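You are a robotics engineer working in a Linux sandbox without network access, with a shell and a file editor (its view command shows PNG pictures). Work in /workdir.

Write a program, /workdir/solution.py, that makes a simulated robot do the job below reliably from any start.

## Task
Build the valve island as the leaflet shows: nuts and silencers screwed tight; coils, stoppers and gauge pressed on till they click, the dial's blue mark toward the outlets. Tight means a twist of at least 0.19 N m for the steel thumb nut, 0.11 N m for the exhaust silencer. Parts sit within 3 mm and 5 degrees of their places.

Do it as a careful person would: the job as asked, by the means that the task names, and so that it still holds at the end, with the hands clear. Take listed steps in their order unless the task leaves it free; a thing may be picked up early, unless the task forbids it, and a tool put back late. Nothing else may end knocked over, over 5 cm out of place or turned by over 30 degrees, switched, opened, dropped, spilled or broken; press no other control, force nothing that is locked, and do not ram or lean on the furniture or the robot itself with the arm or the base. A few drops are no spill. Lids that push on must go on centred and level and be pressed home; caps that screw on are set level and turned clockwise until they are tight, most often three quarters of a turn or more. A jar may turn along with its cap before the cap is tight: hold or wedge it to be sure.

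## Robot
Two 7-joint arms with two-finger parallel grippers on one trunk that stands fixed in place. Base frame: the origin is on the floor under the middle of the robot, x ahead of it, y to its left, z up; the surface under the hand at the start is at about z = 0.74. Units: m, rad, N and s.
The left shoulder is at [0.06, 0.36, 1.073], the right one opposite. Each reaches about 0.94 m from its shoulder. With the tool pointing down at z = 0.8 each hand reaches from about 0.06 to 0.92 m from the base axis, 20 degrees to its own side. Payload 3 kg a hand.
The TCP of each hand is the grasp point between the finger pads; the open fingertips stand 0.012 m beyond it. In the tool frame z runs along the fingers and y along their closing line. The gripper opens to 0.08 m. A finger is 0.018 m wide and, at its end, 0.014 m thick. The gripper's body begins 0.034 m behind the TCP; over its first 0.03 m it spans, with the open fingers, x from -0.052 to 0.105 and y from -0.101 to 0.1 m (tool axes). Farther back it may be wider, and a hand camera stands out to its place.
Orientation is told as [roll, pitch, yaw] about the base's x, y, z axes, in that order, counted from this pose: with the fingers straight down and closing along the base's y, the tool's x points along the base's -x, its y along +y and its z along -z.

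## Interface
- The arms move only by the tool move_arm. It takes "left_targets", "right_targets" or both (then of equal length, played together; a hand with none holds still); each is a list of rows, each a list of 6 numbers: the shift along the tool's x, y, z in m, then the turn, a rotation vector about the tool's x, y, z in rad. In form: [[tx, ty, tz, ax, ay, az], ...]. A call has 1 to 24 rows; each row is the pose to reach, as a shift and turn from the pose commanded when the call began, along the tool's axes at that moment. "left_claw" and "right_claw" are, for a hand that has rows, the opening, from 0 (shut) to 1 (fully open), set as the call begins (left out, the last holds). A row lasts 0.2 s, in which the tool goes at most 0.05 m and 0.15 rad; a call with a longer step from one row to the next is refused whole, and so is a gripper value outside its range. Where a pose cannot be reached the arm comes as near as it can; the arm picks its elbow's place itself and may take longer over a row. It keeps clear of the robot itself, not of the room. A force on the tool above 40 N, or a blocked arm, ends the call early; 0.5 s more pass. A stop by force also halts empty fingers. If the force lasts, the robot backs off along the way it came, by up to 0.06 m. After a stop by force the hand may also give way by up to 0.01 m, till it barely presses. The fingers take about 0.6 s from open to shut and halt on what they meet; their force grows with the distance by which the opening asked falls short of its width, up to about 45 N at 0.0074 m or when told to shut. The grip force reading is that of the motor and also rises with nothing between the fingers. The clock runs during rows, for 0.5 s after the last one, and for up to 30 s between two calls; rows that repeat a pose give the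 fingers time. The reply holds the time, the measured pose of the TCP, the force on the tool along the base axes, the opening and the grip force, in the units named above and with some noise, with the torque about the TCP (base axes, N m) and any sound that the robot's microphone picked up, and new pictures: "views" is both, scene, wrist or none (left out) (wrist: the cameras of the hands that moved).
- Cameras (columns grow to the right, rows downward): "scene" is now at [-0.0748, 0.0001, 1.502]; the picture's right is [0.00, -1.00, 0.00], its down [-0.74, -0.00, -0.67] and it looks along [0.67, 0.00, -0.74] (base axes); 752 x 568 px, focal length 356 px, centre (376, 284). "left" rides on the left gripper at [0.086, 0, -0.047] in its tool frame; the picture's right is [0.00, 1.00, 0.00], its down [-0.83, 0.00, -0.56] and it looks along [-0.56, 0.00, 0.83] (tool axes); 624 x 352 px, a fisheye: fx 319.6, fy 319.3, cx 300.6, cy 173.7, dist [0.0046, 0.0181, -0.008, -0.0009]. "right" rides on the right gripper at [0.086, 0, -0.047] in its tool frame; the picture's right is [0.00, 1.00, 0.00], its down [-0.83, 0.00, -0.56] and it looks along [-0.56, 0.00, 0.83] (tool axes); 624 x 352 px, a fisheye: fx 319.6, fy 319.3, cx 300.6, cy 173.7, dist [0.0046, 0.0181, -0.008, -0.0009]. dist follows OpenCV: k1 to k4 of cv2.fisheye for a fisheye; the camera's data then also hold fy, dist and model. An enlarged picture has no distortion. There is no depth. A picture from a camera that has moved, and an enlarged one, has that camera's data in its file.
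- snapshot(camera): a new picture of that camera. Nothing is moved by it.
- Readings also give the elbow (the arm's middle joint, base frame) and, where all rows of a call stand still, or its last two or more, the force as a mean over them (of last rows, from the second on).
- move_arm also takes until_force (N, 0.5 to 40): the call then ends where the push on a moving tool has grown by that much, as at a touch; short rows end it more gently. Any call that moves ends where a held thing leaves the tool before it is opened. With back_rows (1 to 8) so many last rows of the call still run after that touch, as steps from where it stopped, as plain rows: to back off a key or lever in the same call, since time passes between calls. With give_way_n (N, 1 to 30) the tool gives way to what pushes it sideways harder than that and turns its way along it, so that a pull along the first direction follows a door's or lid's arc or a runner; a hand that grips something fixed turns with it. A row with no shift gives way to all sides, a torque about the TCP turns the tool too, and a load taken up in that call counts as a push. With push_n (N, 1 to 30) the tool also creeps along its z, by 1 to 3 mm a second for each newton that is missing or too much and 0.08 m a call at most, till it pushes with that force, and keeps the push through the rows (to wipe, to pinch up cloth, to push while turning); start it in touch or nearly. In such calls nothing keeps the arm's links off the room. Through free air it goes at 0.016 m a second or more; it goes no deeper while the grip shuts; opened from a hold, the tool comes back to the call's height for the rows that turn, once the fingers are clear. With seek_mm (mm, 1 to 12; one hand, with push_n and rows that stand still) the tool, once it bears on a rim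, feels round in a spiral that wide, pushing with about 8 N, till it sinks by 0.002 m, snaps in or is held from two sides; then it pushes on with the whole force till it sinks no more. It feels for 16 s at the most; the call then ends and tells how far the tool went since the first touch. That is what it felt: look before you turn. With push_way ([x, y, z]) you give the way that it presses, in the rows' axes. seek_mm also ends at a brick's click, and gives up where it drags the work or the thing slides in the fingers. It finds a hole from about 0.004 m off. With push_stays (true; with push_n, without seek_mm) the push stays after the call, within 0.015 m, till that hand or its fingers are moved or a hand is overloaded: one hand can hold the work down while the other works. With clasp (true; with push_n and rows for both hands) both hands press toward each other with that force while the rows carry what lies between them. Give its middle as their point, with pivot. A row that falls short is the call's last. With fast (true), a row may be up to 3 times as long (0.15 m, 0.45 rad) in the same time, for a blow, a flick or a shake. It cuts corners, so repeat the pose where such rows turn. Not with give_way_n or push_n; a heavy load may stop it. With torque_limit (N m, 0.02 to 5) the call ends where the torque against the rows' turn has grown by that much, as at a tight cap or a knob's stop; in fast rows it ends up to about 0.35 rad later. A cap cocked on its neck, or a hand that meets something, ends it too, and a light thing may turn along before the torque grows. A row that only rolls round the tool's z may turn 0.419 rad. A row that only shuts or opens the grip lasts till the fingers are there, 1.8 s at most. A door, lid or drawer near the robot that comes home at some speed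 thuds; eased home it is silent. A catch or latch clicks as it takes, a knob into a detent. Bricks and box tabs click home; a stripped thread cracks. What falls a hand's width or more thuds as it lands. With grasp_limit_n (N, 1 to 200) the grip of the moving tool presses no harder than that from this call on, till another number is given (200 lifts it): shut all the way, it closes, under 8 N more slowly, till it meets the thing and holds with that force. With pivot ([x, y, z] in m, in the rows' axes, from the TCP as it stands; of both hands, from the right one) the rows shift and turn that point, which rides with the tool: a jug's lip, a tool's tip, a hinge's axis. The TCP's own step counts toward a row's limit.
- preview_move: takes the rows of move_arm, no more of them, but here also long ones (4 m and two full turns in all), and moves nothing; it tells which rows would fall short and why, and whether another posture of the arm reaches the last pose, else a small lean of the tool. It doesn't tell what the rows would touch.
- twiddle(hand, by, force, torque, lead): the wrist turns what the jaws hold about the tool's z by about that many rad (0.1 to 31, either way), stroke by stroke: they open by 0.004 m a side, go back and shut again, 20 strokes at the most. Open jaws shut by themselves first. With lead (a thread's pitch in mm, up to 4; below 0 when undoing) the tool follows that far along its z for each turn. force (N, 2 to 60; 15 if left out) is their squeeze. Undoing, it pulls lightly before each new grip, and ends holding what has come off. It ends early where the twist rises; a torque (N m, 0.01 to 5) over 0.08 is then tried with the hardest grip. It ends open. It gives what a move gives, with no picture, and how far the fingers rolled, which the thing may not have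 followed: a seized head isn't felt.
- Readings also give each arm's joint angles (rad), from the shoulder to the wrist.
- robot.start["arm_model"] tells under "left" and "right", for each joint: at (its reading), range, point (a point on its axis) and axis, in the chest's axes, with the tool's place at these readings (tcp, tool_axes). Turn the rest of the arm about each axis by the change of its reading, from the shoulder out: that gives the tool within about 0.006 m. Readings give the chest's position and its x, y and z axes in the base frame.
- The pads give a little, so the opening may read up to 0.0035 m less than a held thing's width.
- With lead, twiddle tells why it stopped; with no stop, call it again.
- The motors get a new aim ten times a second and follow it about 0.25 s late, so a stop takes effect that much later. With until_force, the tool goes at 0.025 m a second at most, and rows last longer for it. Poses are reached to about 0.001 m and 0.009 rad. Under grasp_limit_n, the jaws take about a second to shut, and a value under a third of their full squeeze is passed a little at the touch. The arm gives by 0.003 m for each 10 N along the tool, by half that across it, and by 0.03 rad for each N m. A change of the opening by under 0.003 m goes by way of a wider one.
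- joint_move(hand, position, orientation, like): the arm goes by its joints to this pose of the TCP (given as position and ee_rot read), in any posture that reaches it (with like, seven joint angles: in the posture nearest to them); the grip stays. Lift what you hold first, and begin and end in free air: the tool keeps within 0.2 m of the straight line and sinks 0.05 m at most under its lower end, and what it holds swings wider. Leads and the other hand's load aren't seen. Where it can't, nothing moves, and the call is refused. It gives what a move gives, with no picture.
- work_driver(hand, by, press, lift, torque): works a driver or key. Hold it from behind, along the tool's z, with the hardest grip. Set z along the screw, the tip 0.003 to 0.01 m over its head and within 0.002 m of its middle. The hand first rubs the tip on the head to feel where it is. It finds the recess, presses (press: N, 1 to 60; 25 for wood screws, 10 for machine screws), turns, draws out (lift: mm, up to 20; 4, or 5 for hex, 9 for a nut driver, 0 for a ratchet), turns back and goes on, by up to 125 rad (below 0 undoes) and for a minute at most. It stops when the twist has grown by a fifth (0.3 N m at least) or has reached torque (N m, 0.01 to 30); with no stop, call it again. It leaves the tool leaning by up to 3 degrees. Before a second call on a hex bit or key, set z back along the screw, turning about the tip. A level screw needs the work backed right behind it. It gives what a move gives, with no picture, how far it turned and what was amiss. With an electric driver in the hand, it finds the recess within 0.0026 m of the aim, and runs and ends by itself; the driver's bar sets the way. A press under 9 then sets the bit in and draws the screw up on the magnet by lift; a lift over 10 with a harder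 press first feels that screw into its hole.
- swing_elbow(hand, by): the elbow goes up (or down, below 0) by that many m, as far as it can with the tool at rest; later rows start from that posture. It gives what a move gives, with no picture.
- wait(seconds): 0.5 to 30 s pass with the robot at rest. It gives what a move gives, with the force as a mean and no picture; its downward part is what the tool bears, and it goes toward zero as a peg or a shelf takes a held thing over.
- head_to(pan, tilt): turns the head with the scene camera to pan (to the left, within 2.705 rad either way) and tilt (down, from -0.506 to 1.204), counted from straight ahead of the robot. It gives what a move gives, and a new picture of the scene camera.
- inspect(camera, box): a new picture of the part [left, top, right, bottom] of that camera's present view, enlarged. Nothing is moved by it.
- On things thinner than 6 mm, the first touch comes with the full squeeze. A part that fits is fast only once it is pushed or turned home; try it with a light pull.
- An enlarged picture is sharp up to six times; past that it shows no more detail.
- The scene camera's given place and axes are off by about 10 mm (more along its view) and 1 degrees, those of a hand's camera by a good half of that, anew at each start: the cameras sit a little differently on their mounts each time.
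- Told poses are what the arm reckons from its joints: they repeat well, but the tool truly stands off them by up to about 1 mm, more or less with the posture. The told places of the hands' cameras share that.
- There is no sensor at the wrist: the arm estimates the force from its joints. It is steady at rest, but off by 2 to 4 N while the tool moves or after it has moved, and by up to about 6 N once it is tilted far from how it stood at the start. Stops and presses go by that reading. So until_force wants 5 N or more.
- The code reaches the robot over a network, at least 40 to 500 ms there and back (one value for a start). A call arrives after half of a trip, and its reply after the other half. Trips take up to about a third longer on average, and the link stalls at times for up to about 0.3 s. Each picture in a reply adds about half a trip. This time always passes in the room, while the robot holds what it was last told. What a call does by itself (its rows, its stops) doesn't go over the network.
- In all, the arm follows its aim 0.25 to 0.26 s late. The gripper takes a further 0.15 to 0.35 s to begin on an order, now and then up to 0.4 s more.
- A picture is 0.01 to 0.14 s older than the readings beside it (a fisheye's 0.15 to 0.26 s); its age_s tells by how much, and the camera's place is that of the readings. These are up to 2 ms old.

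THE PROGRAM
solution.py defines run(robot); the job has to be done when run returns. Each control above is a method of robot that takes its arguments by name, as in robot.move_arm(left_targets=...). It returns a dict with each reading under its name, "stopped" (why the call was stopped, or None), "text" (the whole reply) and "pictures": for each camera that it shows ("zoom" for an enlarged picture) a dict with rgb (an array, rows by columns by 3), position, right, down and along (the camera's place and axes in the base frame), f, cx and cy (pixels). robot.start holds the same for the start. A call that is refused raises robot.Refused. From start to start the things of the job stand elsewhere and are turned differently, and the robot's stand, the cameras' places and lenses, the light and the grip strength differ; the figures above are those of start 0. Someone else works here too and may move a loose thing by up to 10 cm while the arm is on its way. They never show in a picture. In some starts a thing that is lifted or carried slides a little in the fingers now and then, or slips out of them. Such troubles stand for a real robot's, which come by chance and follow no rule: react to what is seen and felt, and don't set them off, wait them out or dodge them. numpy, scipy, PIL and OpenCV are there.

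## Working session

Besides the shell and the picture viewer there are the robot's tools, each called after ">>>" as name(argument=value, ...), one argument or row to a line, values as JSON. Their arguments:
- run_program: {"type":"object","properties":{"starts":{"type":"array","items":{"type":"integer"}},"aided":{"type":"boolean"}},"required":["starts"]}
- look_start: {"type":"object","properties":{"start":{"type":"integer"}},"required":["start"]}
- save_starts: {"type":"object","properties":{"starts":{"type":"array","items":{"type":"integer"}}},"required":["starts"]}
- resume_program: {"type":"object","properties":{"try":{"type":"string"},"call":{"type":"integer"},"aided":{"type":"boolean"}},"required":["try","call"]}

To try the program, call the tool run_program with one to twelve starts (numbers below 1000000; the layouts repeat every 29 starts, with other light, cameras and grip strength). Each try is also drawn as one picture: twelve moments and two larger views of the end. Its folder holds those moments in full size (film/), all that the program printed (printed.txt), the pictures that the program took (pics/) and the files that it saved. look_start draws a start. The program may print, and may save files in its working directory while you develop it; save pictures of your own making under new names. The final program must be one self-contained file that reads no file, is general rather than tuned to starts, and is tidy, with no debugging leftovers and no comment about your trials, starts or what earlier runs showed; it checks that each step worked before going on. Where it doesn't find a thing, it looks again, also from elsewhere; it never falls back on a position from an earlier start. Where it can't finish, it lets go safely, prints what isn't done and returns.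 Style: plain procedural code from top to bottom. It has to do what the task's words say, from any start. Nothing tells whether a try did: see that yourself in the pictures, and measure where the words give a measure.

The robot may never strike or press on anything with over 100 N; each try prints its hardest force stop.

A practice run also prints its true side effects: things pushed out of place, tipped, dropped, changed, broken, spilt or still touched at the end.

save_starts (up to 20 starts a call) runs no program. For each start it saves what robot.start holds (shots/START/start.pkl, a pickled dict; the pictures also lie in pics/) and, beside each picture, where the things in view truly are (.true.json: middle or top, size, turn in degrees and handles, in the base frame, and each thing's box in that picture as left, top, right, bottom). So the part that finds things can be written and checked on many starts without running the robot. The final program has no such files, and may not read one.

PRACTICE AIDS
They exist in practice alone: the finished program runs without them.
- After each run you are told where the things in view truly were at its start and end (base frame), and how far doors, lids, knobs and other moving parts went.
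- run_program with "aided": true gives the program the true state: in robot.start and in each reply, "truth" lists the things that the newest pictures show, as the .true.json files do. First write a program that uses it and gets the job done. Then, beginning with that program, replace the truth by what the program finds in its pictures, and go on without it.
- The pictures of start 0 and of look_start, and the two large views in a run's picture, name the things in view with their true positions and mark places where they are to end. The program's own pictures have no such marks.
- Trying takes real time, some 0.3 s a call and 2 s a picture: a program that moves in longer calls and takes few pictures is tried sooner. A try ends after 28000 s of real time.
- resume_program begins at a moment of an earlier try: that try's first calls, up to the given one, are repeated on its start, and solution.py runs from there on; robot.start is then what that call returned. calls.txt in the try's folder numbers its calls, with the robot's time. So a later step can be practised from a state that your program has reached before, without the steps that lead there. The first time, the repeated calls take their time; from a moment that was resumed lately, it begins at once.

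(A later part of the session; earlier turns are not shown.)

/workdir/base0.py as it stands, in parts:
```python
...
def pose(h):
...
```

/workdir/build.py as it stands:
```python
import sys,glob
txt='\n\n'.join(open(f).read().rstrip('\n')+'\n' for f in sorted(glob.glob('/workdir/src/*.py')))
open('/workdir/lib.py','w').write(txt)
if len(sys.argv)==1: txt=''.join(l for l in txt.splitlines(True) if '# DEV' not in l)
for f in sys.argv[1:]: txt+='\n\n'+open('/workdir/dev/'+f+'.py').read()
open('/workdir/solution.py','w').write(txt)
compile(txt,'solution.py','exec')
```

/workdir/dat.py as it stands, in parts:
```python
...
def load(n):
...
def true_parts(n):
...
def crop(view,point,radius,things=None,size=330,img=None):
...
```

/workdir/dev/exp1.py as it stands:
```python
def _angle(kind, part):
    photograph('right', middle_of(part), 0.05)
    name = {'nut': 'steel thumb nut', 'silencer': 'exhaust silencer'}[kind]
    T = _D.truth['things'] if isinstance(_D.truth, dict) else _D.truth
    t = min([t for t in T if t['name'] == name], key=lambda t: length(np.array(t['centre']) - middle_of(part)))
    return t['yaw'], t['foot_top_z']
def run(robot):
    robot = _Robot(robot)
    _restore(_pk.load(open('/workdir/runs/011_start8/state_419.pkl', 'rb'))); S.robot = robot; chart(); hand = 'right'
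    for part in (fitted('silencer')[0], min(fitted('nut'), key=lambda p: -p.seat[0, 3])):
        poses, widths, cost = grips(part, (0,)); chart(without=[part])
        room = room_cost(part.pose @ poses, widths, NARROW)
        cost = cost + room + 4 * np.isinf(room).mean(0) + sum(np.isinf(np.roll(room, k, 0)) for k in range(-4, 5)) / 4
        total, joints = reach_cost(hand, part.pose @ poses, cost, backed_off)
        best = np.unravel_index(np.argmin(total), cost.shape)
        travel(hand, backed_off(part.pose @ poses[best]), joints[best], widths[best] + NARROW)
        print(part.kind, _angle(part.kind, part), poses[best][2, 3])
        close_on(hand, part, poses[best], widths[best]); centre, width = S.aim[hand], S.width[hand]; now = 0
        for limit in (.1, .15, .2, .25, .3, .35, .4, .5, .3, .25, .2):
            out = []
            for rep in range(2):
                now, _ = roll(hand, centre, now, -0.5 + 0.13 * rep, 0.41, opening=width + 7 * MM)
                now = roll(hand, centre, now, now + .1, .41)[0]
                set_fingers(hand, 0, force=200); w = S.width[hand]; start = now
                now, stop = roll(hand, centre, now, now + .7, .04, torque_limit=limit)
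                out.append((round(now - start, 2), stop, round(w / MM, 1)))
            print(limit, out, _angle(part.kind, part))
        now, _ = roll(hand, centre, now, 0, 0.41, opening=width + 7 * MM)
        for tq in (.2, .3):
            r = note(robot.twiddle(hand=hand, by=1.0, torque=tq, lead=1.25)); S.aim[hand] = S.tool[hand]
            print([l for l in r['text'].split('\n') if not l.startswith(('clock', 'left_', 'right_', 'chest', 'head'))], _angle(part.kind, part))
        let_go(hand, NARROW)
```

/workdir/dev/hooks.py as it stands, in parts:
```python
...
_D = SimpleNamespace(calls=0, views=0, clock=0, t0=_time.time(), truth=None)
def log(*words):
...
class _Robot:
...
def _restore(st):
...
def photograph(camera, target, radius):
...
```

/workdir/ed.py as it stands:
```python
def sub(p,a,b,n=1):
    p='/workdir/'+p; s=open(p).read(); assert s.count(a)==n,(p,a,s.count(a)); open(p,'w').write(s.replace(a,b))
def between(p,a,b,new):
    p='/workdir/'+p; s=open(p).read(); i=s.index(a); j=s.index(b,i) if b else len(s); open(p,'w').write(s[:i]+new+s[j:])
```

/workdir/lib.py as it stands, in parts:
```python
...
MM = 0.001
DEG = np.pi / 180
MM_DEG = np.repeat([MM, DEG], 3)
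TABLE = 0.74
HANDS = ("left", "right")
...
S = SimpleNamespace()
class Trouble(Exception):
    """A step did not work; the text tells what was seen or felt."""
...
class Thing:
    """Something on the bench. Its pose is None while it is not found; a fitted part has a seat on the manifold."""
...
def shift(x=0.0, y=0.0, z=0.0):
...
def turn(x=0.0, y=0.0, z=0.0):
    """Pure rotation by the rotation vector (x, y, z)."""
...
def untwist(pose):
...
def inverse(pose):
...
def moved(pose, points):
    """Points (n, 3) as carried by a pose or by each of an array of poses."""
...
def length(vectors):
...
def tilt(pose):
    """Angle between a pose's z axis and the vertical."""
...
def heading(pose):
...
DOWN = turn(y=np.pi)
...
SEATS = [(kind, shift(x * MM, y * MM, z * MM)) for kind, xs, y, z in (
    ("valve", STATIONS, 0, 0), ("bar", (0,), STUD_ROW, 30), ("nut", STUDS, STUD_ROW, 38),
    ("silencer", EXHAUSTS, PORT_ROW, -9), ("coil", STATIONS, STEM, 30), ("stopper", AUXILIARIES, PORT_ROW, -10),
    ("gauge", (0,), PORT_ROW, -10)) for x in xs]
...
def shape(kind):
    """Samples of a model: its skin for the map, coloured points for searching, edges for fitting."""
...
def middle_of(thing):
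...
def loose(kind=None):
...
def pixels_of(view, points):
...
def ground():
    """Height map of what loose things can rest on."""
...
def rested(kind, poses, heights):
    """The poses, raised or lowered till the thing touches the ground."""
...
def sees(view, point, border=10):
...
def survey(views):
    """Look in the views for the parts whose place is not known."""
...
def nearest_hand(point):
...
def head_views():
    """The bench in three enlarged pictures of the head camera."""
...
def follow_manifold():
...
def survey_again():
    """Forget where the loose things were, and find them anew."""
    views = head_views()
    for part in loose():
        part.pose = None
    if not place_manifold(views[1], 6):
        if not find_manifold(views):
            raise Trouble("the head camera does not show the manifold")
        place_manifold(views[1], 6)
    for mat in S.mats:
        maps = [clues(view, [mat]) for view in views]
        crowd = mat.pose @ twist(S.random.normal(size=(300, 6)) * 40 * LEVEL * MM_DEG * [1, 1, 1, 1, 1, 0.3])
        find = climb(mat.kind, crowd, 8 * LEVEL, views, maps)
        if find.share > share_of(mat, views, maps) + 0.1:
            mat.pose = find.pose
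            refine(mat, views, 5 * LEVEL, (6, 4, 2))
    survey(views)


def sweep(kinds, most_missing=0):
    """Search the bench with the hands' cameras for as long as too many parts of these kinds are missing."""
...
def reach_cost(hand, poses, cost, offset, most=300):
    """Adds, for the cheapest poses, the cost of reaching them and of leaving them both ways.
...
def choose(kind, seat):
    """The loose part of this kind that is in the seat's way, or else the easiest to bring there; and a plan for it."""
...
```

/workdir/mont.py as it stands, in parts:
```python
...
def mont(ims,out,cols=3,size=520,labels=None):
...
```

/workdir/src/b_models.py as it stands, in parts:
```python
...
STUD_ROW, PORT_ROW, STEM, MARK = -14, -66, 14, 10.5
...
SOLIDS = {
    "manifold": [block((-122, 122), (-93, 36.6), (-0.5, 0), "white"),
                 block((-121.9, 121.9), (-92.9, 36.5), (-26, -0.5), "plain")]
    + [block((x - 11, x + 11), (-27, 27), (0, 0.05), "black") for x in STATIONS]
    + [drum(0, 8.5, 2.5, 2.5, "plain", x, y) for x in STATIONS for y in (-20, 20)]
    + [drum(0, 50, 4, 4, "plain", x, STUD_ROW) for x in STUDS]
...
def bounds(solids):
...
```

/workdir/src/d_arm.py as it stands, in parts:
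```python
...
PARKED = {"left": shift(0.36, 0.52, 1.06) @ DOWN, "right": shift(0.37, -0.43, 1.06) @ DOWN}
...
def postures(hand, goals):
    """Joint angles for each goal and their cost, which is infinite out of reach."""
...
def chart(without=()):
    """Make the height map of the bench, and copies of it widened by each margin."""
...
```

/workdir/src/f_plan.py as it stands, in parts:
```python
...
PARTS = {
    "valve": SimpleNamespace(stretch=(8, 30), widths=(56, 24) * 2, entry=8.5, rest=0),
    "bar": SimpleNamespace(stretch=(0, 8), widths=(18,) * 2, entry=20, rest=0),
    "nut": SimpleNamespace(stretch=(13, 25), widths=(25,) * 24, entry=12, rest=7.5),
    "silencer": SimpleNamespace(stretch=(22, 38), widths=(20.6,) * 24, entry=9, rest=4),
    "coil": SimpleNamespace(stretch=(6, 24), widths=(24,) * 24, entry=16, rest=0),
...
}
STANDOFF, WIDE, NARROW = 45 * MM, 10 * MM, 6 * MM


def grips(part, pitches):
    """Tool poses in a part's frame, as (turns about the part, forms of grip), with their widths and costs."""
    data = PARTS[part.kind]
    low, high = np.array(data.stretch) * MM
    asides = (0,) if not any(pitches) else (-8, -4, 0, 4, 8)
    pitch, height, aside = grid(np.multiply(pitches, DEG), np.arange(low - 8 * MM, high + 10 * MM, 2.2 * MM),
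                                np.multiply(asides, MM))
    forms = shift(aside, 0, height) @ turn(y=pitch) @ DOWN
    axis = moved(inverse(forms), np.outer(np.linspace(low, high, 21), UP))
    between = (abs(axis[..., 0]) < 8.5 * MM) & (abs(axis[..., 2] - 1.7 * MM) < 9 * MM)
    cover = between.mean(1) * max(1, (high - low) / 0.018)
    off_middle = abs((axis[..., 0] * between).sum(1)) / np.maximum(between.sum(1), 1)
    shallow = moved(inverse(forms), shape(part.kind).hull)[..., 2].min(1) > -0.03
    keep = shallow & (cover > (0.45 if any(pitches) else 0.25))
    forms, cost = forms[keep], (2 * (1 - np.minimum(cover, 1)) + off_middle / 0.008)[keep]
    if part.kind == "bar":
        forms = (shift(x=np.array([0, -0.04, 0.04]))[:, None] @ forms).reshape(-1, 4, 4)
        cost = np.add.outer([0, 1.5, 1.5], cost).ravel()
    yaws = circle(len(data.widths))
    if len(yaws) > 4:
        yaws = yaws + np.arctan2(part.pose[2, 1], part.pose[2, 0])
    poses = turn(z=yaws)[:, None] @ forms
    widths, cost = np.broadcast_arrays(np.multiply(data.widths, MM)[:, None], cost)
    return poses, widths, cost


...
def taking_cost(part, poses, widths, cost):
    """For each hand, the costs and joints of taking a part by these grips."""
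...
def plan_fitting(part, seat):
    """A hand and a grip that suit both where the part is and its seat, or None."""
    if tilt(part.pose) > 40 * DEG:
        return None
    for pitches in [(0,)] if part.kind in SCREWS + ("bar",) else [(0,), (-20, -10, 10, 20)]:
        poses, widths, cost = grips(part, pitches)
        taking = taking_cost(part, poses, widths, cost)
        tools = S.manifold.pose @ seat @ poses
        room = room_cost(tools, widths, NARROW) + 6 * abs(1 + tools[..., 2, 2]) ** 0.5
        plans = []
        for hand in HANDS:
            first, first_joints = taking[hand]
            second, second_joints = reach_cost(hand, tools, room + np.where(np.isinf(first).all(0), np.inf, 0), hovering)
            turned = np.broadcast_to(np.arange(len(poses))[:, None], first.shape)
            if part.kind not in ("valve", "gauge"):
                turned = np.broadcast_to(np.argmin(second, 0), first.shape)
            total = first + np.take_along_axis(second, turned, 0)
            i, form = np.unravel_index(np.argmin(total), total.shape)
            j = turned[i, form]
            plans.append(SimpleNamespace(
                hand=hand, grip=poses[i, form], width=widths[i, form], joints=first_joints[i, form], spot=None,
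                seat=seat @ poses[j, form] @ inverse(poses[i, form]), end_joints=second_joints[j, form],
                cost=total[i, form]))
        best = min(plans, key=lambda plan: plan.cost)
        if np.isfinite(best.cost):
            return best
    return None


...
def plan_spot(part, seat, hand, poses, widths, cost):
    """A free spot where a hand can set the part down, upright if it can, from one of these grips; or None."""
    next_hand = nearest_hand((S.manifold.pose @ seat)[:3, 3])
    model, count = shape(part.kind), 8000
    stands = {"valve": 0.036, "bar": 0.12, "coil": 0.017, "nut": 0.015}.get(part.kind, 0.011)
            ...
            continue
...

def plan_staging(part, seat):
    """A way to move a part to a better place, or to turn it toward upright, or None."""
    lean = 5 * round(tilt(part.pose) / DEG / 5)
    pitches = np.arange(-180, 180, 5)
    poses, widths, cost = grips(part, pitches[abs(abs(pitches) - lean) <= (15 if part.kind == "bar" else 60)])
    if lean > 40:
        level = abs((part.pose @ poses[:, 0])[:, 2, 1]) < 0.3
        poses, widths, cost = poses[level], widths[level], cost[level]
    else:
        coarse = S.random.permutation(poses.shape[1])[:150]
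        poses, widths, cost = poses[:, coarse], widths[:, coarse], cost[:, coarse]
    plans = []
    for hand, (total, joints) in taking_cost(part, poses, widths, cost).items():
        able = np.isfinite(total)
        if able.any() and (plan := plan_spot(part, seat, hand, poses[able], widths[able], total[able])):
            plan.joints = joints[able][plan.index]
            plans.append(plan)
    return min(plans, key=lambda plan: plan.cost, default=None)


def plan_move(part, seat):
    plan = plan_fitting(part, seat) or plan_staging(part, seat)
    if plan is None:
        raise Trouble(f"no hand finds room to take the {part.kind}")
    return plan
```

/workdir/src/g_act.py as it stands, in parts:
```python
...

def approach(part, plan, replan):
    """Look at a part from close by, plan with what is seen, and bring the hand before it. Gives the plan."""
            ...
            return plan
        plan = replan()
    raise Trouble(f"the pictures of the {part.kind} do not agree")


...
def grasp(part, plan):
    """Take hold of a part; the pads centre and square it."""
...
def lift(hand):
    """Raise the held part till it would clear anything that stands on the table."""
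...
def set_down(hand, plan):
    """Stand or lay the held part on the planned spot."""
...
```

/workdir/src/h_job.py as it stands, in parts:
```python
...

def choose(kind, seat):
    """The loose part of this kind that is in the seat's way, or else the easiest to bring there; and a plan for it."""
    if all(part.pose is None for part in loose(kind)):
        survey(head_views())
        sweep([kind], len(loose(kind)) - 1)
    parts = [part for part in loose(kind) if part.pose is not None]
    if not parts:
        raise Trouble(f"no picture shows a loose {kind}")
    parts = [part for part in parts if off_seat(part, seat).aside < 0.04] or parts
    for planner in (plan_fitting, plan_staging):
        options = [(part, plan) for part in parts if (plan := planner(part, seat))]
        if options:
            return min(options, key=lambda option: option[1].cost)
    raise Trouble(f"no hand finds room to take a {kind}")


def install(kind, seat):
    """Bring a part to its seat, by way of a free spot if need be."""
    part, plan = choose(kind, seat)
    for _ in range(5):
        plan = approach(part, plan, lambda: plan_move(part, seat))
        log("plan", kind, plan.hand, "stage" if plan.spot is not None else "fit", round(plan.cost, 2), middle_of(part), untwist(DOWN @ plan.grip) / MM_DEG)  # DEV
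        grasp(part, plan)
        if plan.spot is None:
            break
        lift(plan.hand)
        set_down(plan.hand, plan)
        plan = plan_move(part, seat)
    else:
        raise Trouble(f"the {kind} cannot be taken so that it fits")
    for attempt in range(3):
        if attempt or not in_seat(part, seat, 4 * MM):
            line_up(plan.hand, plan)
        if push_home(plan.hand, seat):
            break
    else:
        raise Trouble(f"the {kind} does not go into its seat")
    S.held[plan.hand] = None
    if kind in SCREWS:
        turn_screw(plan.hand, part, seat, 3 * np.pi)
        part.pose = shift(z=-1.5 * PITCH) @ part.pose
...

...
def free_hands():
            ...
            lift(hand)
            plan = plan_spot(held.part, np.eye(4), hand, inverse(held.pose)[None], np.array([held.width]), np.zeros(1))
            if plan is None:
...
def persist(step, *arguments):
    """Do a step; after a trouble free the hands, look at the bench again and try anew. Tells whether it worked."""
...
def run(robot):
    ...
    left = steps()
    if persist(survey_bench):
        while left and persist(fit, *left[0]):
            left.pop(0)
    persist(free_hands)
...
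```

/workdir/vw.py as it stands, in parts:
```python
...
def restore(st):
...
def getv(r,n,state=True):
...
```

```bash
cd /workdir
cat > lay.py <<'E'
from dat import *
from vw import restore, getv
from mont import mont
import os
def load_layout(n,report=False):
    rs=sorted(glob.glob(f'/workdir/runs/01[13]_start{n}'))
    if rs:
        p=min(glob.glob(rs[-1]+'/state_*.pkl'),key=lambda p:int(p.split('_')[-1][:-4])); restore(pickle.load(open(p,'rb')))
    else:
        vars(S).clear(); vars(S).update(pickle.load(open(f'/workdir/v/su{n}.pkl','rb')))
    S.mirages=[]; S.held=dict.fromkeys(HANDS)
    for p in true_parts(n):
        c=[t for t in S.parts if t.kind==p.kind and t.pose is not None and length(middle_of(t)-p.centre)<.02]
        if not c:
            if report: print(n,'MISSED',p.kind,p.centre,p.tilt)
            t=[t for t in S.parts if t.kind==p.kind and (t.pose is None or not any(length(middle_of(t)-q.centre)<.02 for q in true_parts(n)))][0]; t.pose=rested(t.kind,(p.pose@turn(y=p.tilt*DEG))[None],ground())[0]
        elif report and (abs(tilt(c[0].pose)/DEG-p.tilt)>5 or length(middle_of(c[0])-p.centre)>.005): print(n,'off',p.kind,(middle_of(c[0])-p.centre)*1e3,round(tilt(c[0].pose)/DEG),p.tilt)
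    if report and loose('gauge')[0].pose is None: print(n,'no gauge')
    chart()
    for h in HANDS: S.joints[h]=postures(h,PARKED[h][None])[0][0]
E
cat > t18.py <<'E'
from lay import *
import time,sys
lib.head_views=lambda: (_ for _ in ()).throw(Trouble('missing'))
for n in eval(sys.argv[1]):
    load_layout(n,True); t0=time.process_time(); out=[]
    for kind,seat in SEATS:
        txt=kind[:3]
        try:
            for k in range(6):
                part,plan=choose(kind,seat)
                pitch=round(np.degrees(np.arccos(np.clip(-plan.grip[2,2],-1,1))))
                txt+=f' {plan.hand[0].upper()}{plan.cost:.0f}'+(f'p{pitch}' if pitch else '')
                if plan.spot is None: break
                txt+=f'[{part.kind[:3]*(part.kind!=kind)}{tilt(part.pose)/DEG:.0f}>{tilt(plan.spot)/DEG:.0f} z{(moved(plan.spot,shape(part.kind).hull)[:,2].min()-TABLE)*1e3:.0f}]'
                part.pose=plan.spot
            else: txt+=' LOOP'; part=loose(kind)[0]
            part.seat=seat; follow_manifold()
        except Trouble as e:
            part=([p for p in loose(kind) if p.pose is not None] or loose(kind))[0]
            txt+=' FAIL '+str(e)[:14]+(str(middle_of(part).round(2)) if part.pose is not None else ''); part.seat=seat; follow_manifold()
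        if '[' in txt or 'FAIL' in txt or plan.cost>5: out.append(txt)
    print(n,f'{time.process_time()-t0:.0f}s',' | '.join(out),flush=True)
E
cat > par.sh <<'E'
export OMP_NUM_THREADS=1 OPENBLAS_NUM_THREADS=1; python3 build.py hooks; (python3 $1 ${2:-[0,1,2,3,4,5,6,7,8,9]} > v/a.txt 2>&1 & python3 $1 ${3:-[10,11,12,13,14,15,16,17,18,19]} > v/b.txt 2>&1; wait); cat v/a.txt v/b.txt | sed 's/np.float..//g'
E
bash par.sh t18.py
```

```text
0 14s gau R20p100[87>90 z0] R12p35[90>0 z0] L1
1 12s val L12p45[0>0 z0] R1
2 23s val L11p45[1>0 z0] R1 | nut R11p35[0>0 z0] R1 | sil R11p5[0>0 z0] R0 | coi L11[0>0 z0] R1 | coi L11p50[26>0 z0] R2
3 12s sil R11p30[0>0 z0] R1 | coi R15p55[85>0 z0] R1
4 9s 
5 MISSED valve [0.56 0.55 0.76] 0
5 MISSED coil [0.68 0.59 0.75] 0
5 28s sto R20p95[92>90 z0] R20p90[90>90 z0] R20p95[90>90 z0] R20p90[90>90 z0] R20p95[90>90 z0] R20p95[90>90 z0] LOOP
6 21s val FAIL no hand finds [0.93 0.28 0.76] | sil R11p15[0>0 z0] R0
7 19s sil R14p65[91>0 z8] R0 | gau R11p15[0>0 z0] R1
8 22s val L11p5[0>0 z0] R1 | coi L11[0>0 z0] R1
9 20s nut R11p20[0>0 z0] R1 | sil R12p30[0>0 z0] R1
10 28s val L11p45[0>0 z0] R1 | val L20p110[92>90 z0] L13p60[90>0 z0] R1 | coi L11p10[0>0 z0] R1 | coi FAIL no hand finds [0.85 0.06 0.75]
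11 11s 
12 off valve [-8.64 -2.18  7.26] 1 0
12 MISSED coil [0.63 0.54 0.75] 87
12 off silencer [ 9.14 -0.98 -7.9 ] 0 0
12 16s val L11p35[9>0 z0] L1 | sil R11p30[0>0 z0] R0 | coi FAIL no hand finds [0.64 0.54 0.75] | gau R20p100[59>90 z0] R11p35[90>0 z0] L2
13 14s sil L13p65[91>0 z0] L1 | sto R11p50[0>0 z0] R1
14 off silencer [ 9.28 -5.14 -7.97] 0 0
14 13s val L11p15[0>0 z0] R1
15 19s gau R12p30[0>0 z0] L1
16 off nut [-9.42  1.48  2.54] 169 180
16 21s nut R23p125[169>90 z8] R13p60[90>0 z8] R1 | coi L14[0>0 z0] R1
17 19s coi L20p100[88>90 z0] L17p60[90>0 z8] L1
18 off coil [-2.13 -3.75  1.11] 96 90
18 26s val L15p60[0>0 z0] L1 | nut R11p5[0>0 z0] L1 | nut R11p20[0>0 z0] R1 | sil R11p15[0>0 z0] R0 | coi L20p105[96>90 z0] R14p60[90>0 z8] R1
19 28s val FAIL no hand finds [0.92 0.17 0.76] | coi L12p45[0>0 z0] R2 | coi FAIL no hand finds [ 0.81 -0.03  0.75]
```

```bash
cd /workdir; cat > t24.py <<'E'
from lay import *
ims=[]
for n,pt in ((19,(.9,.16,.76)),(19,(.81,-.03,.76)),(10,(.85,.06,.76)),(12,(.63,.54,.75)),(5,None),(14,(.86,.174,.76))):
    if n in RUNS: V=load(n)[:4]
    else: V=[getv(f'013_start{n}',k) for k in (11,12,13,14)]
    load_layout(n)
    if pt is None: pt=middle_of(max(loose('stopper'),key=lambda p:tilt(p.pose)))
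    print(n,pt,S.leaflet.pose[:3,3],heading(S.leaflet.pose)/DEG)
    v=min([v for v in V[1:] if sees(v,pt)] or V[:1],key=lambda v:length(pixels_of(v,np.array([pt]))[0]-v.centre))
    ims.append(crop(v,np.array(pt),.11,[S.leaflet],330))
mont(ims,'v/m.png',3,330,['']*6)
E
python3 t24.py
```

```text
19 (0.9, 0.16, 0.76) [ 0.84 -0.1   0.74] 0.755505396894267
19 (0.81, -0.03, 0.76) [ 0.84 -0.1   0.74] 0.755505396894267
10 (0.85, 0.06, 0.76) [ 0.89 -0.06  0.74] 1.1473270606872368
12 (0.63, 0.54, 0.75) [0.9  0.09 0.74] -1.0267951186410897
5 [ 0.62 -0.36  0.75] [0.85 0.11 0.74] 1.1571676108498765
14 (0.86, 0.174, 0.76) [ 0.85 -0.13  0.74] 1.5068857423301234
```

View /workdir/v/m.png

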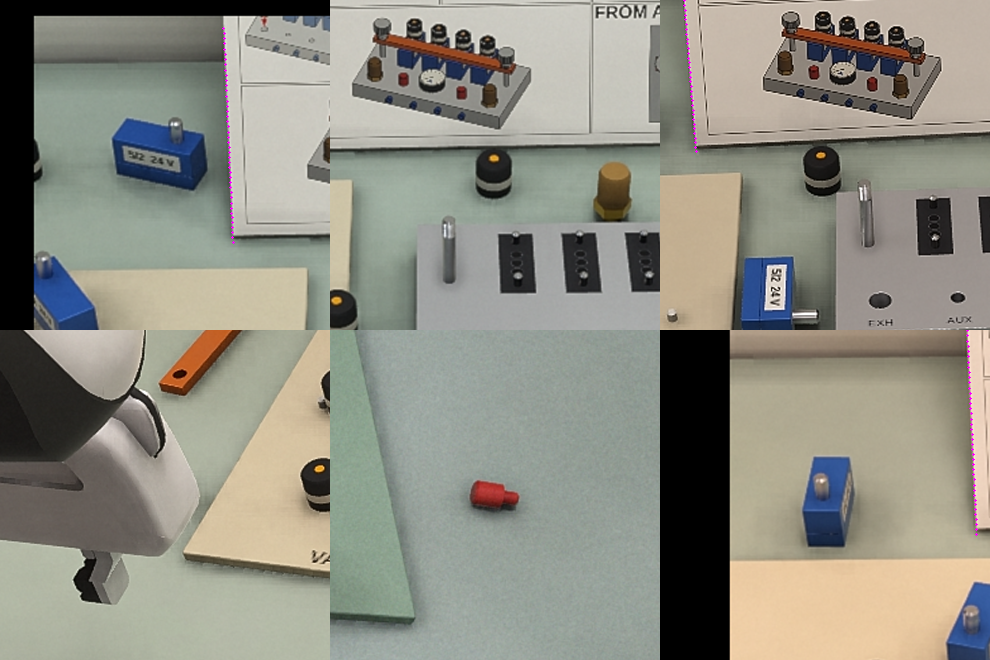

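```bash
cd /workdir; python3 - <<'E'
from ed import *
f='src/f_plan.py'; h='src/h_job.py'; g='src/g_act.py'
sub(f,'''STANDOFF, WIDE''','''VALVE_STEM = SimpleNamespace(stretch=(31, 45), widths=(9,) * 24)
STANDOFF, WIDE''')
sub(f,'''def grips(part, pitches):
    """Tool poses in a part's frame, as (turns about the part, forms of grip), with their widths and costs."""
    data = PARTS[part.kind]
    low, high = np.array(data.stretch) * MM
    asides = (0,) if not any(pitches) else (-8, -4, 0, 4, 8)
''','''def grips(part, pitches, by_stem=False):
    """Tool poses in a part's frame, as (turns about the part, forms of grip), with their widths and costs."""
    data = VALVE_STEM if by_stem else PARTS[part.kind]
    low, high = np.array(data.stretch) * MM
    asides = (0,) if not any(pitches) else (-11, -9.5, -8, -4, 0, 4, 8, 9.5, 11)
''')
sub(f,'''    poses = turn(z=yaws)[:, None] @ forms''','''    poses = shift(y=STEM * MM * by_stem) @ turn(z=yaws)[:, None] @ forms''')
sub(f,'''    if tilt(part.pose) > 40 * DEG:
        return None''','''    if seat is None or tilt(part.pose) > 40 * DEG:
        return None''')
sub(f,'''    next_hand = nearest_hand((S.manifold.pose @ seat)[:3, 3])''','''    next_hand = nearest_hand((S.manifold.pose if seat is None else S.manifold.pose @ seat)[:3, 3])''')
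between(f,'def plan_staging',None,'''def plan_staging(part, seat):
    """A way to move a part to a better place, or to turn it toward upright, or None."""
    lean = 5 * round(tilt(part.pose) / DEG / 5)
    pitches = np.arange(-180, 180, 5)
    pitches = pitches[abs(abs(pitches) - lean) <= (15 if part.kind == "bar" else 60)]
    plans = []
    for by_stem in (False, True)[:1 + (part.kind == "valve")]:
        poses, widths, cost = grips(part, pitches, by_stem)
        if lean > 40:
            level = abs((part.pose @ poses[:, 0])[:, 2, 1]) < 0.3
            poses, widths, cost = poses[level], widths[level], cost[level]
        else:
            coarse = np.argsort(cost[0] + 4 * S.random.random(poses.shape[1]))[:300]
            poses, widths, cost = poses[:, coarse], widths[:, coarse], cost[:, coarse]
        for hand, (total, joints) in taking_cost(part, poses, widths, cost + 2 * by_stem).items():
            able = np.isfinite(total)
            if able.any() and (plan := plan_spot(part, seat, hand, poses[able], widths[able], total[able])):
                plan.joints = joints[able][plan.index]
                plans.append(plan)
    return min(plans, key=lambda plan: plan.cost, default=None)


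def plan_move(part, seat):
    """A plan to fit a part in the seat or, if that cannot be done or there is no seat, to move it."""
    plan = plan_fitting(part, seat) or plan_staging(part, seat)
    if plan is None:
        raise Trouble(f"no hand finds room to take the {part.kind}")
    return plan


def shut_in(part):
    """Whether the island, once built up to this part's turn, would leave no room to take it."""
    last = max(k for k, (kind, _) in enumerate(SEATS) if kind == part.kind)
    things = S.things
    S.things = things + [Thing(kind, shift(z=5 * MM) @ S.manifold.pose @ seat) for kind, seat in SEATS[:last]]
    plan = plan_fitting(part, SEATS[last][1]) or plan_staging(part, None)
    S.things = things
    return plan is None
''')
sub(g,'def approach(part, plan, replan):','def approach(part, plan, seat):')
sub(g,'plan = replan()','plan = plan_move(part, seat)')
between(h,'def choose(','    for attempt in range(3):','''def choose(kind, seat):
    """The part to take next for a seat, and a plan: one that lies on the manifold, the easiest, or one in the way."""
    if all(part.pose is None for part in loose(kind)):
        survey(head_views())
        sweep([kind], len(loose(kind)) - 1)
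    parts = [part for part in loose(kind) if part.pose is not None]
    if not parts:
        raise Trouble(f"no picture shows a loose {kind}")
    parts = [part for part in parts if on_manifold(part)] or parts
    for planner in (plan_fitting, plan_staging):
        options = [(part, plan) for part in parts if (plan := planner(part, seat))]
        if options:
            return min(options, key=lambda option: option[1].cost)
    gaps = {other: length(middle_of(other) - middle_of(parts[0])) for other in loose() if other.pose is not None}
    for other in sorted(gaps, key=gaps.get):
        if other.kind != kind and gaps[other] < 0.13 and (plan := plan_staging(other, None)):
            return other, plan
    raise Trouble(f"no hand finds room to take a {kind}")


def take(part, plan, seat):
    """Grasp a part; if it cannot go straight to the seat, put it on a free spot. Gives the plan as carried out."""
    plan = approach(part, plan, seat)
    log("plan", part.kind, plan.hand, "stage" if plan.spot is not None else "fit", round(plan.cost, 2), middle_of(part), untwist(DOWN @ plan.grip) / MM_DEG)  # DEV
    grasp(part, plan)
    if plan.spot is not None:
        lift(plan.hand)
        set_down(plan.hand, plan)
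    return plan


def make_way():
    """Move the parts that the growing island would shut in while there is still room."""
    for part in loose():
        near = part.pose is not None and length(middle_of(part) - middle_of(S.manifold)) < 0.25
        if near and shut_in(part) and (plan := plan_staging(part, None)):
            take(part, plan, None)


def install(kind, seat):
    """Bring a part to its seat, by way of free spots if need be."""
    for _ in range(6):
        part, plan = choose(kind, seat)
        plan = take(part, plan, seat if part.kind == kind else None)
        if plan.spot is None:
            break
    else:
        raise Trouble(f"no {kind} can be taken so that it fits")
''')
sub(h,'plan_spot(held.part, np.eye(4), hand','plan_spot(held.part, None, hand')
sub(h,'''    if persist(survey_bench):
''','''    if persist(survey_bench):
        persist(make_way)
''')
open('src/b_models.py','a').write('''

def on_manifold(part):
    low, high = bounds(SOLIDS["manifold"][:1])
    middle = moved(inverse(S.manifold.pose), middle_of(part)[None])[0]
    return (middle[:2] > low[:2]).all() and (middle[:2] < high[:2]).all()
''')
sub('t18.py',"    for kind,seat in SEATS:\n","""    for part in loose():
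        if part.pose is not None and length(middle_of(part)-middle_of(S.manifold))<.25 and shut_in(part):
            plan=plan_staging(part,None); out.append(f'WAY {part.kind} {plan and round(plan.cost)}')
            if plan: part.pose=plan.spot
    for kind,seat in SEATS:\n""")
sub('t18.py',"load_layout(n,True)","load_layout(n)")
E
bash par.sh t18.py [5,6,10,0] [12,19,16,17]
```

```text
5 18s sto R20p95[92>90 z0] L14p60[90>0 z8] L1
6 23s val L13p35[0>0 z0] R1 | sil R11p25[0>0 z0] R0
10 54s WAY coil 11 | val L11p35[0>0 z0] R1 | val L20p95[92>90 z0] R13p60[90>0 z0] R1 | coi L11[0>0 z0] R1
0 18s gau R20p120[87>90 z0] R12p35[90>0 z0] R2
12 37s val L11p35[9>0 z0] L1 | sil R11p20[0>0 z0] L0 | coi L20p90[87>90 z0] L14p60[90>0 z8] L1 | gau R20p95[59>90 z0] R11p35[90>0 z0] L1
19 28s WAY coil 11 | val L14p40[0>0 z0] R1 | coi L11p35[0>0 z0] R1
16 35s WAY coil 11 | WAY coil 11 | nut R25p125[169>90 z8] R13p60[90>0 z8] R1
17 18s coi L20p95[88>90 z0] R15p60[90>0 z8] R1
```

```bash
cd /workdir; python3 - <<'E'
s=open('dev/exp1.py').read()
s=s.replace('''def run(robot):
    robot = _Robot(robot)
    _restore(_pk.load(open('/workdir/runs/011_start8/state_419.pkl', 'rb'))); S.robot = robot; chart(); hand = 'right'
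''','''_fit = fit
def fit(kind, seat, gap):
    _fit(kind, seat, gap)
    if S.step == 9 and _os.getcwd().split('start')[-1] in ('8', '0') and _D.left > 0:
        _D.left = 0; _exp()
def _exp():
    robot = S.robot
''').replace("        total, joints = reach_cost(hand,","        hand = nearest_hand(middle_of(part)); total, joints = reach_cost(hand,").replace("photograph('right',","photograph(nearest_hand(middle_of(part)),").replace('print(','log("EXP", ')
open('dev/exp1.py','w').write(s)
E
python3 build.py hooks exp1
```

```text
(no output)
```

>>> run_program(
  starts=[8,0,19,5,10],
  aided=true,
)

```text
start 8: the program ran to its end; ended at 1492 s after 659 calls; force stops 0; side effects: none; picture: runs/014_start8/film.png
truly, at the start (base frame, m): valve manifold middle [0.675, -0.121, 0.778], turned -89.0 degrees; solenoid valve middle [0.452, 0.088, 0.763], turned -32.0 degrees; solenoid valve middle [0.768, 0.151, 0.771], turned -29.0 degrees; solenoid valve middle [0.658, 0.351, 0.763], turned 91.0 degrees; solenoid valve middle [0.744, 0.072, 0.771], turned -27.0 degrees; clamp bar middle [0.531, 0.236, 0.752], turned -171.0 degrees; valve coil middle [0.795, -0.016, 0.752], turned 138.0 degrees; valve coil middle [0.522, 0.006, 0.752], turned -172.0 degrees; valve coil middle [0.684, 0.145, 0.76], turned -136.0 degrees; valve coil middle [0.73, 0.228, 0.76], turned 97.0 degrees; steel thumb nut middle [0.725, -0.57, 0.752], turned -157.0 degrees; exhaust silencer middle [0.785, -0.272, 0.768], turned -79.0 degrees; blanking stopper middle [0.684, -0.472, 0.761], turned -113.0 degrees; steel thumb nut middle [0.531, -0.213, 0.752], turned 132.0 degrees; exhaust silencer middle [0.607, -0.355, 0.768], turned -162.0 degrees; blanking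 stopper middle [0.543, -0.379, 0.761], turned 27.0 degrees
truly, at the end (base frame, m): valve manifold middle [0.673, -0.119, 0.778], turned -89.0 degrees; solenoid valve middle [0.705, -0.099, 0.789], turned -89.0 degrees; solenoid valve middle [0.705, -0.139, 0.789], turned -89.0 degrees; solenoid valve middle [0.704, -0.059, 0.789], turned -89.0 degrees; solenoid valve middle [0.705, -0.178, 0.789], turned -90.0 degrees; clamp bar middle [0.692, -0.119, 0.8], turned 91.0 degrees; valve coil middle [0.795, -0.016, 0.752], turned 138.0 degrees; valve coil middle [0.522, 0.006, 0.752], turned -172.0 degrees; valve coil middle [0.686, 0.144, 0.76], turned -135.0 degrees; valve coil middle [0.731, 0.227, 0.76], turned 97.0 degrees; steel thumb nut middle [0.692, -0.221, 0.816], turned 53.0 degrees; exhaust silencer middle [0.785, -0.272, 0.768], turned -79.0 degrees; blanking stopper middle [0.684, -0.472, 0.761], turned -113.0 degrees; steel thumb nut middle [0.69, -0.017, 0.816], turned 140.0 degrees; exhaust silencer middle [0.638, -0.024, 0.777], turned -177.0 degrees; blanking stopper middle [0.543, -0.379, 0.761], turned 27.0 degrees
Trouble: the left hand met something on its way to the bar.
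Not done: silencer, coil, coil, coil, coil, stopper, stopper, gauge

start 0: the program ran to its end; ended at 934 s after 346 calls; force stops 0; side effects: none; picture: runs/014_start0/film.png
truly, at the start (base frame, m): valve manifold middle [0.694, 0.027, 0.778], turned -91.0 degrees; solenoid valve middle [0.62, 0.306, 0.771], turned -1.0 degrees; solenoid valve middle [0.54, 0.329, 0.771], turned -11.0 degrees; solenoid valve middle [0.62, 0.362, 0.771], turned -85.0 degrees; solenoid valve middle [0.695, 0.24, 0.771], turned -173.0 degrees; clamp bar middle [0.477, 0.042, 0.744], turned 117.0 degrees; valve coil middle [0.754, 0.201, 0.752], turned 121.0 degrees; valve coil middle [0.743, 0.546, 0.752], turned 166.0 degrees; valve coil middle [0.699, 0.435, 0.76], turned -98.0 degrees; valve coil middle [0.627, 0.45, 0.76], turned 40.0 degrees; steel thumb nut middle [0.676, -0.134, 0.76], turned -58.0 degrees; exhaust silencer middle [0.801, 0.178, 0.76], turned 7.0 degrees; blanking stopper middle [0.658, -0.21, 0.761], turned 6.0 degrees; steel thumb nut middle [0.679, -0.311, 0.76], turned -171.0 degrees; exhaust silencer middle [0.705, -0.416, 0.76], turned 15.0 degrees; blanking stopper middle [0.591, -0.013, 0.753], turned 7.0 degrees
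truly, at the end (base frame, m): valve manifold middle [0.694, 0.027, 0.778], turned -91.0 degrees; solenoid valve middle [0.726, 0.006, 0.789], turned -91.0 degrees; solenoid valve middle [0.727, 0.086, 0.789], turned -91.0 degrees; solenoid valve middle [0.726, 0.046, 0.789], turned -91.0 degrees; solenoid valve middle [0.725, -0.034, 0.789], turned -91.0 degrees; clamp bar middle [0.712, 0.027, 0.8], turned 89.0 degrees; valve coil middle [0.754, 0.201, 0.752], turned 121.0 degrees; valve coil middle [0.743, 0.546, 0.752], turned 166.0 degrees; valve coil middle [0.699, 0.435, 0.76], turned -98.0 degrees; valve coil middle [0.627, 0.45, 0.76], turned 40.0 degrees; steel thumb nut middle [0.714, 0.129, 0.822], turned -12.0 degrees; exhaust silencer middle [0.801, 0.178, 0.76], turned 7.0 degrees; blanking stopper middle [0.658, -0.21, 0.761], turned 6.0 degrees; steel thumb nut middle [0.512, 0.169, 0.752], turned 136.0 degrees; exhaust silencer middle [0.705, -0.416, 0.76], turned 15.0 degrees; blanking stopper middle [0.591, -0.013, 0.753], turned 7.0 degrees
Trouble: no hand finds room to take the bar.
Trouble: no hand finds room to take the bar.
Trouble: the picture does not show the nut in its seat.
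Trouble: the nut is not where it was seen before.
Trouble: the left hand did not arrive.
Trouble: the left hand did not arrive.
Trouble: the left hand did not arrive.
Trouble: the left hand did not arrive.
Trouble: the left hand did not arrive.
Trouble: the left hand did not arrive.
Not done: nut, nut, nut, nut, silencer, silencer, coil, coil, coil, coil, stopper, stopper, gauge

start 19: the program ran to its end; ended at 1625 s after 648 calls; force stops 1, the hardest at 55 N; side effects: none; picture: runs/014_start19/film.png
truly, at the start (base frame, m): valve manifold middle [0.678, -0.1, 0.778], turned -90.0 degrees; solenoid valve middle [0.768, 0.357, 0.763], turned -104.0 degrees; solenoid valve middle [0.918, 0.166, 0.763], turned 160.0 degrees; solenoid valve middle [0.49, 0.029, 0.763], turned 47.0 degrees; solenoid valve middle [0.76, 0.212, 0.771], turned -58.0 degrees; clamp bar middle [0.564, 0.241, 0.752], turned -71.0 degrees; valve coil middle [0.67, 0.07, 0.76], turned 128.0 degrees; valve coil middle [0.692, 0.117, 0.76], turned 26.0 degrees; valve coil middle [0.918, 0.257, 0.752], turned 62.0 degrees; valve coil middle [0.81, -0.028, 0.752], turned -120.0 degrees; steel thumb nut middle [0.547, -0.07, 0.752], turned 43.0 degrees; exhaust silencer middle [0.619, -0.443, 0.768], turned 63.0 degrees; blanking stopper middle [0.715, -0.427, 0.761], turned 48.0 degrees; steel thumb nut middle [0.526, -0.231, 0.752], turned 58.0 degrees; exhaust silencer middle [0.779, -0.105, 0.76], turned 180.0 degrees; blanking stopper middle [0.574, -0.434, 0.761], turned -120.0 degrees
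truly, at the end (base frame, m): valve manifold middle [0.677, -0.102, 0.778], turned -89.0 degrees; solenoid valve middle [0.709, -0.122, 0.789], turned -89.0 degrees; solenoid valve middle [0.71, -0.162, 0.789], turned -89.0 degrees; solenoid valve middle [0.708, -0.082, 0.789], turned -89.0 degrees; solenoid valve middle [0.708, -0.042, 0.789], turned -89.0 degrees; clamp bar middle [0.695, -0.102, 0.8], turned -89.0 degrees; valve coil middle [0.67, 0.07, 0.76], turned 128.0 degrees; valve coil middle [0.692, 0.117, 0.76], turned 26.0 degrees; valve coil middle [0.918, 0.257, 0.752], turned 62.0 degrees; valve coil middle [0.506, -0.536, 0.752], turned 162.0 degrees; steel thumb nut middle [0.696, -0.204, 0.816], turned 95.0 degrees; exhaust silencer middle [0.642, -0.008, 0.777], turned 43.0 degrees; blanking stopper middle [0.715, -0.427, 0.761], turned 48.0 degrees; steel thumb nut middle [0.694, 0.0, 0.816], turned -26.0 degrees; exhaust silencer middle [0.766, -0.188, 0.751], turned 154.0 degrees; blanking stopper middle [0.574, -0.434, 0.761], turned -120.0 degrees
Trouble: the right hand was stopped on its way (stopped in row 2 (right hand): the force on the tool passed its limit at 55 N (the readings are from after the stop); the commanded pose is now the measured one).
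Trouble: the nut does not come tight.
Trouble: the right hand was stopped on its way (stopped in row 6 (right hand): the held thing left the tool; the commanded pose is now the measured one).
Trouble: no hand finds room to take the silencer.
Trouble: no hand finds room to take the silencer.
Trouble: no hand finds room to take a silencer.
Trouble: no hand finds room to take a silencer.
Trouble: no hand finds room to take a silencer.
Trouble: no hand finds room to take a silencer.
Trouble: no hand finds room to take a silencer.
Trouble: no hand finds room to take a silencer.
Not done: silencer, coil, coil, coil, coil, stopper, stopper, gauge

start 5: the program ran to its end; ended at 2002 s after 973 calls; force stops 0; side effects: none; picture: runs/014_start5/film.png
truly, at the start (base frame, m): valve manifold middle [0.468, 0.087, 0.778], turned 160.0 degrees; solenoid valve middle [0.789, 0.513, 0.763], turned -100.0 degrees; solenoid valve middle [0.561, 0.552, 0.763], turned -21.0 degrees; solenoid valve middle [0.427, 0.305, 0.763], turned -135.0 degrees; solenoid valve middle [0.788, 0.416, 0.771], turned 135.0 degrees; clamp bar middle [0.578, 0.333, 0.752], turned -106.0 degrees; valve coil middle [0.676, 0.302, 0.76], turned 19.0 degrees; valve coil middle [0.683, 0.589, 0.752], turned 36.0 degrees; valve coil middle [0.778, 0.113, 0.752], turned -120.0 degrees; valve coil middle [0.685, 0.411, 0.76], turned -61.0 degrees; steel thumb nut middle [0.767, 0.171, 0.752], turned 49.0 degrees; exhaust silencer middle [0.743, -0.15, 0.768], turned -136.0 degrees; blanking stopper middle [0.62, -0.356, 0.747], turned 173.0 degrees; steel thumb nut middle [0.77, 0.03, 0.752], turned -73.0 degrees; exhaust silencer middle [0.826, -0.219, 0.76], turned -93.0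 degrees; blanking stopper middle [0.811, 0.027, 0.753], turned 76.0 degrees
truly, at the end (base frame, m): valve manifold middle [0.462, 0.086, 0.778], turned 161.0 degrees; solenoid valve middle [0.471, 0.05, 0.789], turned 161.0 degrees; solenoid valve middle [0.396, 0.076, 0.789], turned 161.0 degrees; solenoid valve middle [0.433, 0.063, 0.789], turned 161.0 degrees; solenoid valve middle [0.509, 0.037, 0.789], turned 161.0 degrees; clamp bar middle [0.457, 0.069, 0.8], turned 161.0 degrees; valve coil middle [0.429, 0.05, 0.809], turned 142.0 degrees; valve coil middle [0.504, 0.023, 0.809], turned -52.0 degrees; valve coil middle [0.391, 0.063, 0.809], turned -129.0 degrees; valve coil middle [0.466, 0.037, 0.809], turned 151.0 degrees; steel thumb nut middle [0.553, 0.036, 0.817], turned -133.0 degrees; exhaust silencer middle [0.563, 0.088, 0.777], turned -157.0 degrees; blanking stopper middle [0.428, 0.135, 0.769], turned -24.0 degrees; steel thumb nut middle [0.36, 0.104, 0.816], turned 123.0 degrees; exhaust silencer middle [0.384, 0.15, 0.777], turned -142.0 degrees; blanking stopper middle [0.519, 0.103, 0.769], turned 7.0 degrees
Trouble: the left hand was stopped on its way (stopped in row 9 (left hand): the held thing left the tool; the commanded pose is now the measured one).
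Trouble: the nut does not come tight.
Trouble: the silencer does not come tight.
Trouble: the silencer does not come tight.
Trouble: the right hand was stopped on its way (stopped in row 7 (right hand): the arm was blocked; the commanded pose is now the measured one).
Trouble: the right hand was stopped on its way (stopped in row 2 (right hand): the arm was blocked (forearm on something outside); the commanded pose is now the measured one).
Trouble: the manifold is not where it was seen before.
Trouble: the right hand was stopped on its way (stopped in row 5 (right hand): the held thing left the tool; the commanded pose is now the measured one).
The valve island is built.

start 10: the program ran to its end; ended at 2575 s after 1037 calls; force stops 0; side effects: none; picture: runs/014_start10/film.png
truly, at the start (base frame, m): valve manifold middle [0.747, -0.071, 0.778], turned -90.0 degrees; solenoid valve middle [0.921, 0.204, 0.763], turned -102.0 degrees; solenoid valve middle [0.83, 0.272, 0.771], turned 102.0 degrees; solenoid valve middle [0.519, 0.158, 0.763], turned -35.0 degrees; solenoid valve middle [0.73, 0.085, 0.752], turned -74.0 degrees; clamp bar middle [0.642, 0.235, 0.752], turned -90.0 degrees; valve coil middle [0.79, 0.37, 0.756], turned 122.0 degrees; valve coil middle [0.6, 0.331, 0.76], turned -138.0 degrees; valve coil middle [0.667, 0.398, 0.752], turned 8.0 degrees; valve coil middle [0.854, 0.062, 0.752], turned 143.0 degrees; steel thumb nut middle [0.8, -0.514, 0.752], turned 160.0 degrees; exhaust silencer middle [0.667, -0.404, 0.768], turned 18.0 degrees; blanking stopper middle [0.541, -0.17, 0.753], turned 169.0 degrees; steel thumb nut middle [0.826, -0.245, 0.76], turned -112.0 degrees; exhaust silencer middle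 [0.825, -0.296, 0.768], turned -117.0 degrees; blanking stopper middle [0.684, -0.222, 0.761], turned -23.0 degrees
truly, at the end (base frame, m): valve manifold middle [0.745, -0.069, 0.778], turned -91.0 degrees; solenoid valve middle [0.776, -0.089, 0.789], turned -91.0 degrees; solenoid valve middle [0.777, -0.049, 0.789], turned -90.0 degrees; solenoid valve middle [0.777, -0.01, 0.789], turned -91.0 degrees; solenoid valve middle [0.776, -0.13, 0.789], turned -91.0 degrees; clamp bar middle [0.762, -0.069, 0.8], turned -91.0 degrees; valve coil middle [0.79, -0.09, 0.809], turned -29.0 degrees; valve coil middle [0.79, -0.13, 0.809], turned 172.0 degrees; valve coil middle [0.791, -0.01, 0.809], turned -126.0 degrees; valve coil middle [0.791, -0.049, 0.809], turned 47.0 degrees; steel thumb nut middle [0.764, 0.033, 0.816], turned 70.0 degrees; exhaust silencer middle [0.709, -0.164, 0.777], turned -69.0 degrees; blanking stopper middle [0.711, -0.021, 0.769], turned -144.0 degrees; steel thumb nut middle [0.761, -0.171, 0.817], turned 98.0 degrees; exhaust silencer middle [0.712, 0.026, 0.777], turned 39.0 degrees; blanking stopper middle [0.71, -0.117, 0.769], turned -107.0 degrees
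Trouble: the pictures of the valve do not agree.
Trouble: the silencer does not come tight.
Trouble: as the stopper sits in the fingers, the hand has no room to put it down.
The valve island is built.
```

```bash
cd /workdir; for s in 8 0; do python3 lg.py 014_start$s 9 9 EXP 220 | sed 's/\[[0-9]* v[0-9]*\] EXP//'; done
```

```text
[356 v62 893s r1511 c168] ===== 9 silencer [-95. -66. -9.]
 silencer (-177.0, [0.757, 0.797]) 0.0316
 0.1 [((0.1), True, 20.3), ((0.02), True, 20.5)] (-175.0, [0.757, 0.797])
 0.15 [((0.39), True, 20.3), ((0.23), True, 20.5)] (-177.0, [0.757, 0.797])
 0.2 [((0.39), True, 20.3), ((0.25), True, 20.5)] (-177.0, [0.757, 0.797])
 0.25 [((0.42), True, 20.3), ((0.25), True, 20.5)] (-177.0, [0.757, 0.797])
 0.3 [((0.7), False, 20.3), ((0.29), True, 20.5)] (-177.0, [0.757, 0.797])
 0.35 [((0.7), False, 20.3), ((0.7), False, 20.5)] (-177.0, [0.757, 0.797])
 0.4 [((0.7), False, 20.3), ((0.7), False, 20.5)] (-177.0, [0.757, 0.797])
 0.5 [((0.7), False, 20.3), ((0.7), False, 20.5)] (-177.0, [0.757, 0.797])
 0.3 [((0.7), False, 20.3), ((0.7), False, 20.5)] (-177.0, [0.757, 0.797])
 0.25 [((0.39), True, 20.3), ((0.27), True, 20.5)] (-177.0, [0.757, 0.797])
 0.2 [((0.62), True, 20.3), ((0.27), True, 20.5)] (-177.0, [0.757, 0.797])
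 ['fingers rolled: 0.995', 'strokes: 1'] (-177.0, [0.757, 0.797])
 ['fingers rolled: 0.035', 'strokes: 2', 'stopped: the twist at the wrist rose to the torque asked for'] (-177.0, [0.757, 0.797])
 nut (53.0, [0.804, 0.829]) 0.022600000000000006
 0.1 [((0.26), True, 25.4), ((0.13), True, 25.4)] (53.0, [0.804, 0.829])
 0.15 [((0.27), True, 25.4), ((0.51), True, 25.1)] (53.0, [0.804, 0.829])
 0.2 [((0.7), False, 25.4), ((0.45), True, 25.4)] (53.0, [0.804, 0.829])
 0.25 [((0.29), True, 25.4), ((0.7), False, 25.4)] (53.0, [0.804, 0.829])
 0.3 [((0.7), False, 25.4), ((0.7), False, 25.4)] (53.0, [0.804, 0.829])
 0.35 [((0.7), False, 25.4), ((0.7), False, 25.4)] (53.0, [0.804, 0.829])
 0.4 [((0.7), False, 25.4), ((0.7), False, 25.4)] (53.0, [0.804, 0.829])
 0.5 [((0.7), False, 25.4), ((0.7), False, 25.4)] (53.0, [0.804, 0.829])
 0.3 [((0.7), False, 25.4), ((0.7), False, 25.4)] (53.0, [0.804, 0.829])
 0.25 [((0.7), False, 25.4), ((0.15), True, 25.4)] (53.0, [0.804, 0.829])
 0.2 [((0.28), True, 25.4), ((0.16), True, 25.1)] (53.0, [0.804, 0.829])
 ['fingers rolled: 0.995', 'strokes: 2'] (53.0, [0.804, 0.829])
 ['fingers rolled: 0.995', 'strokes: 2'] (53.0, [0.804, 0.829])
```

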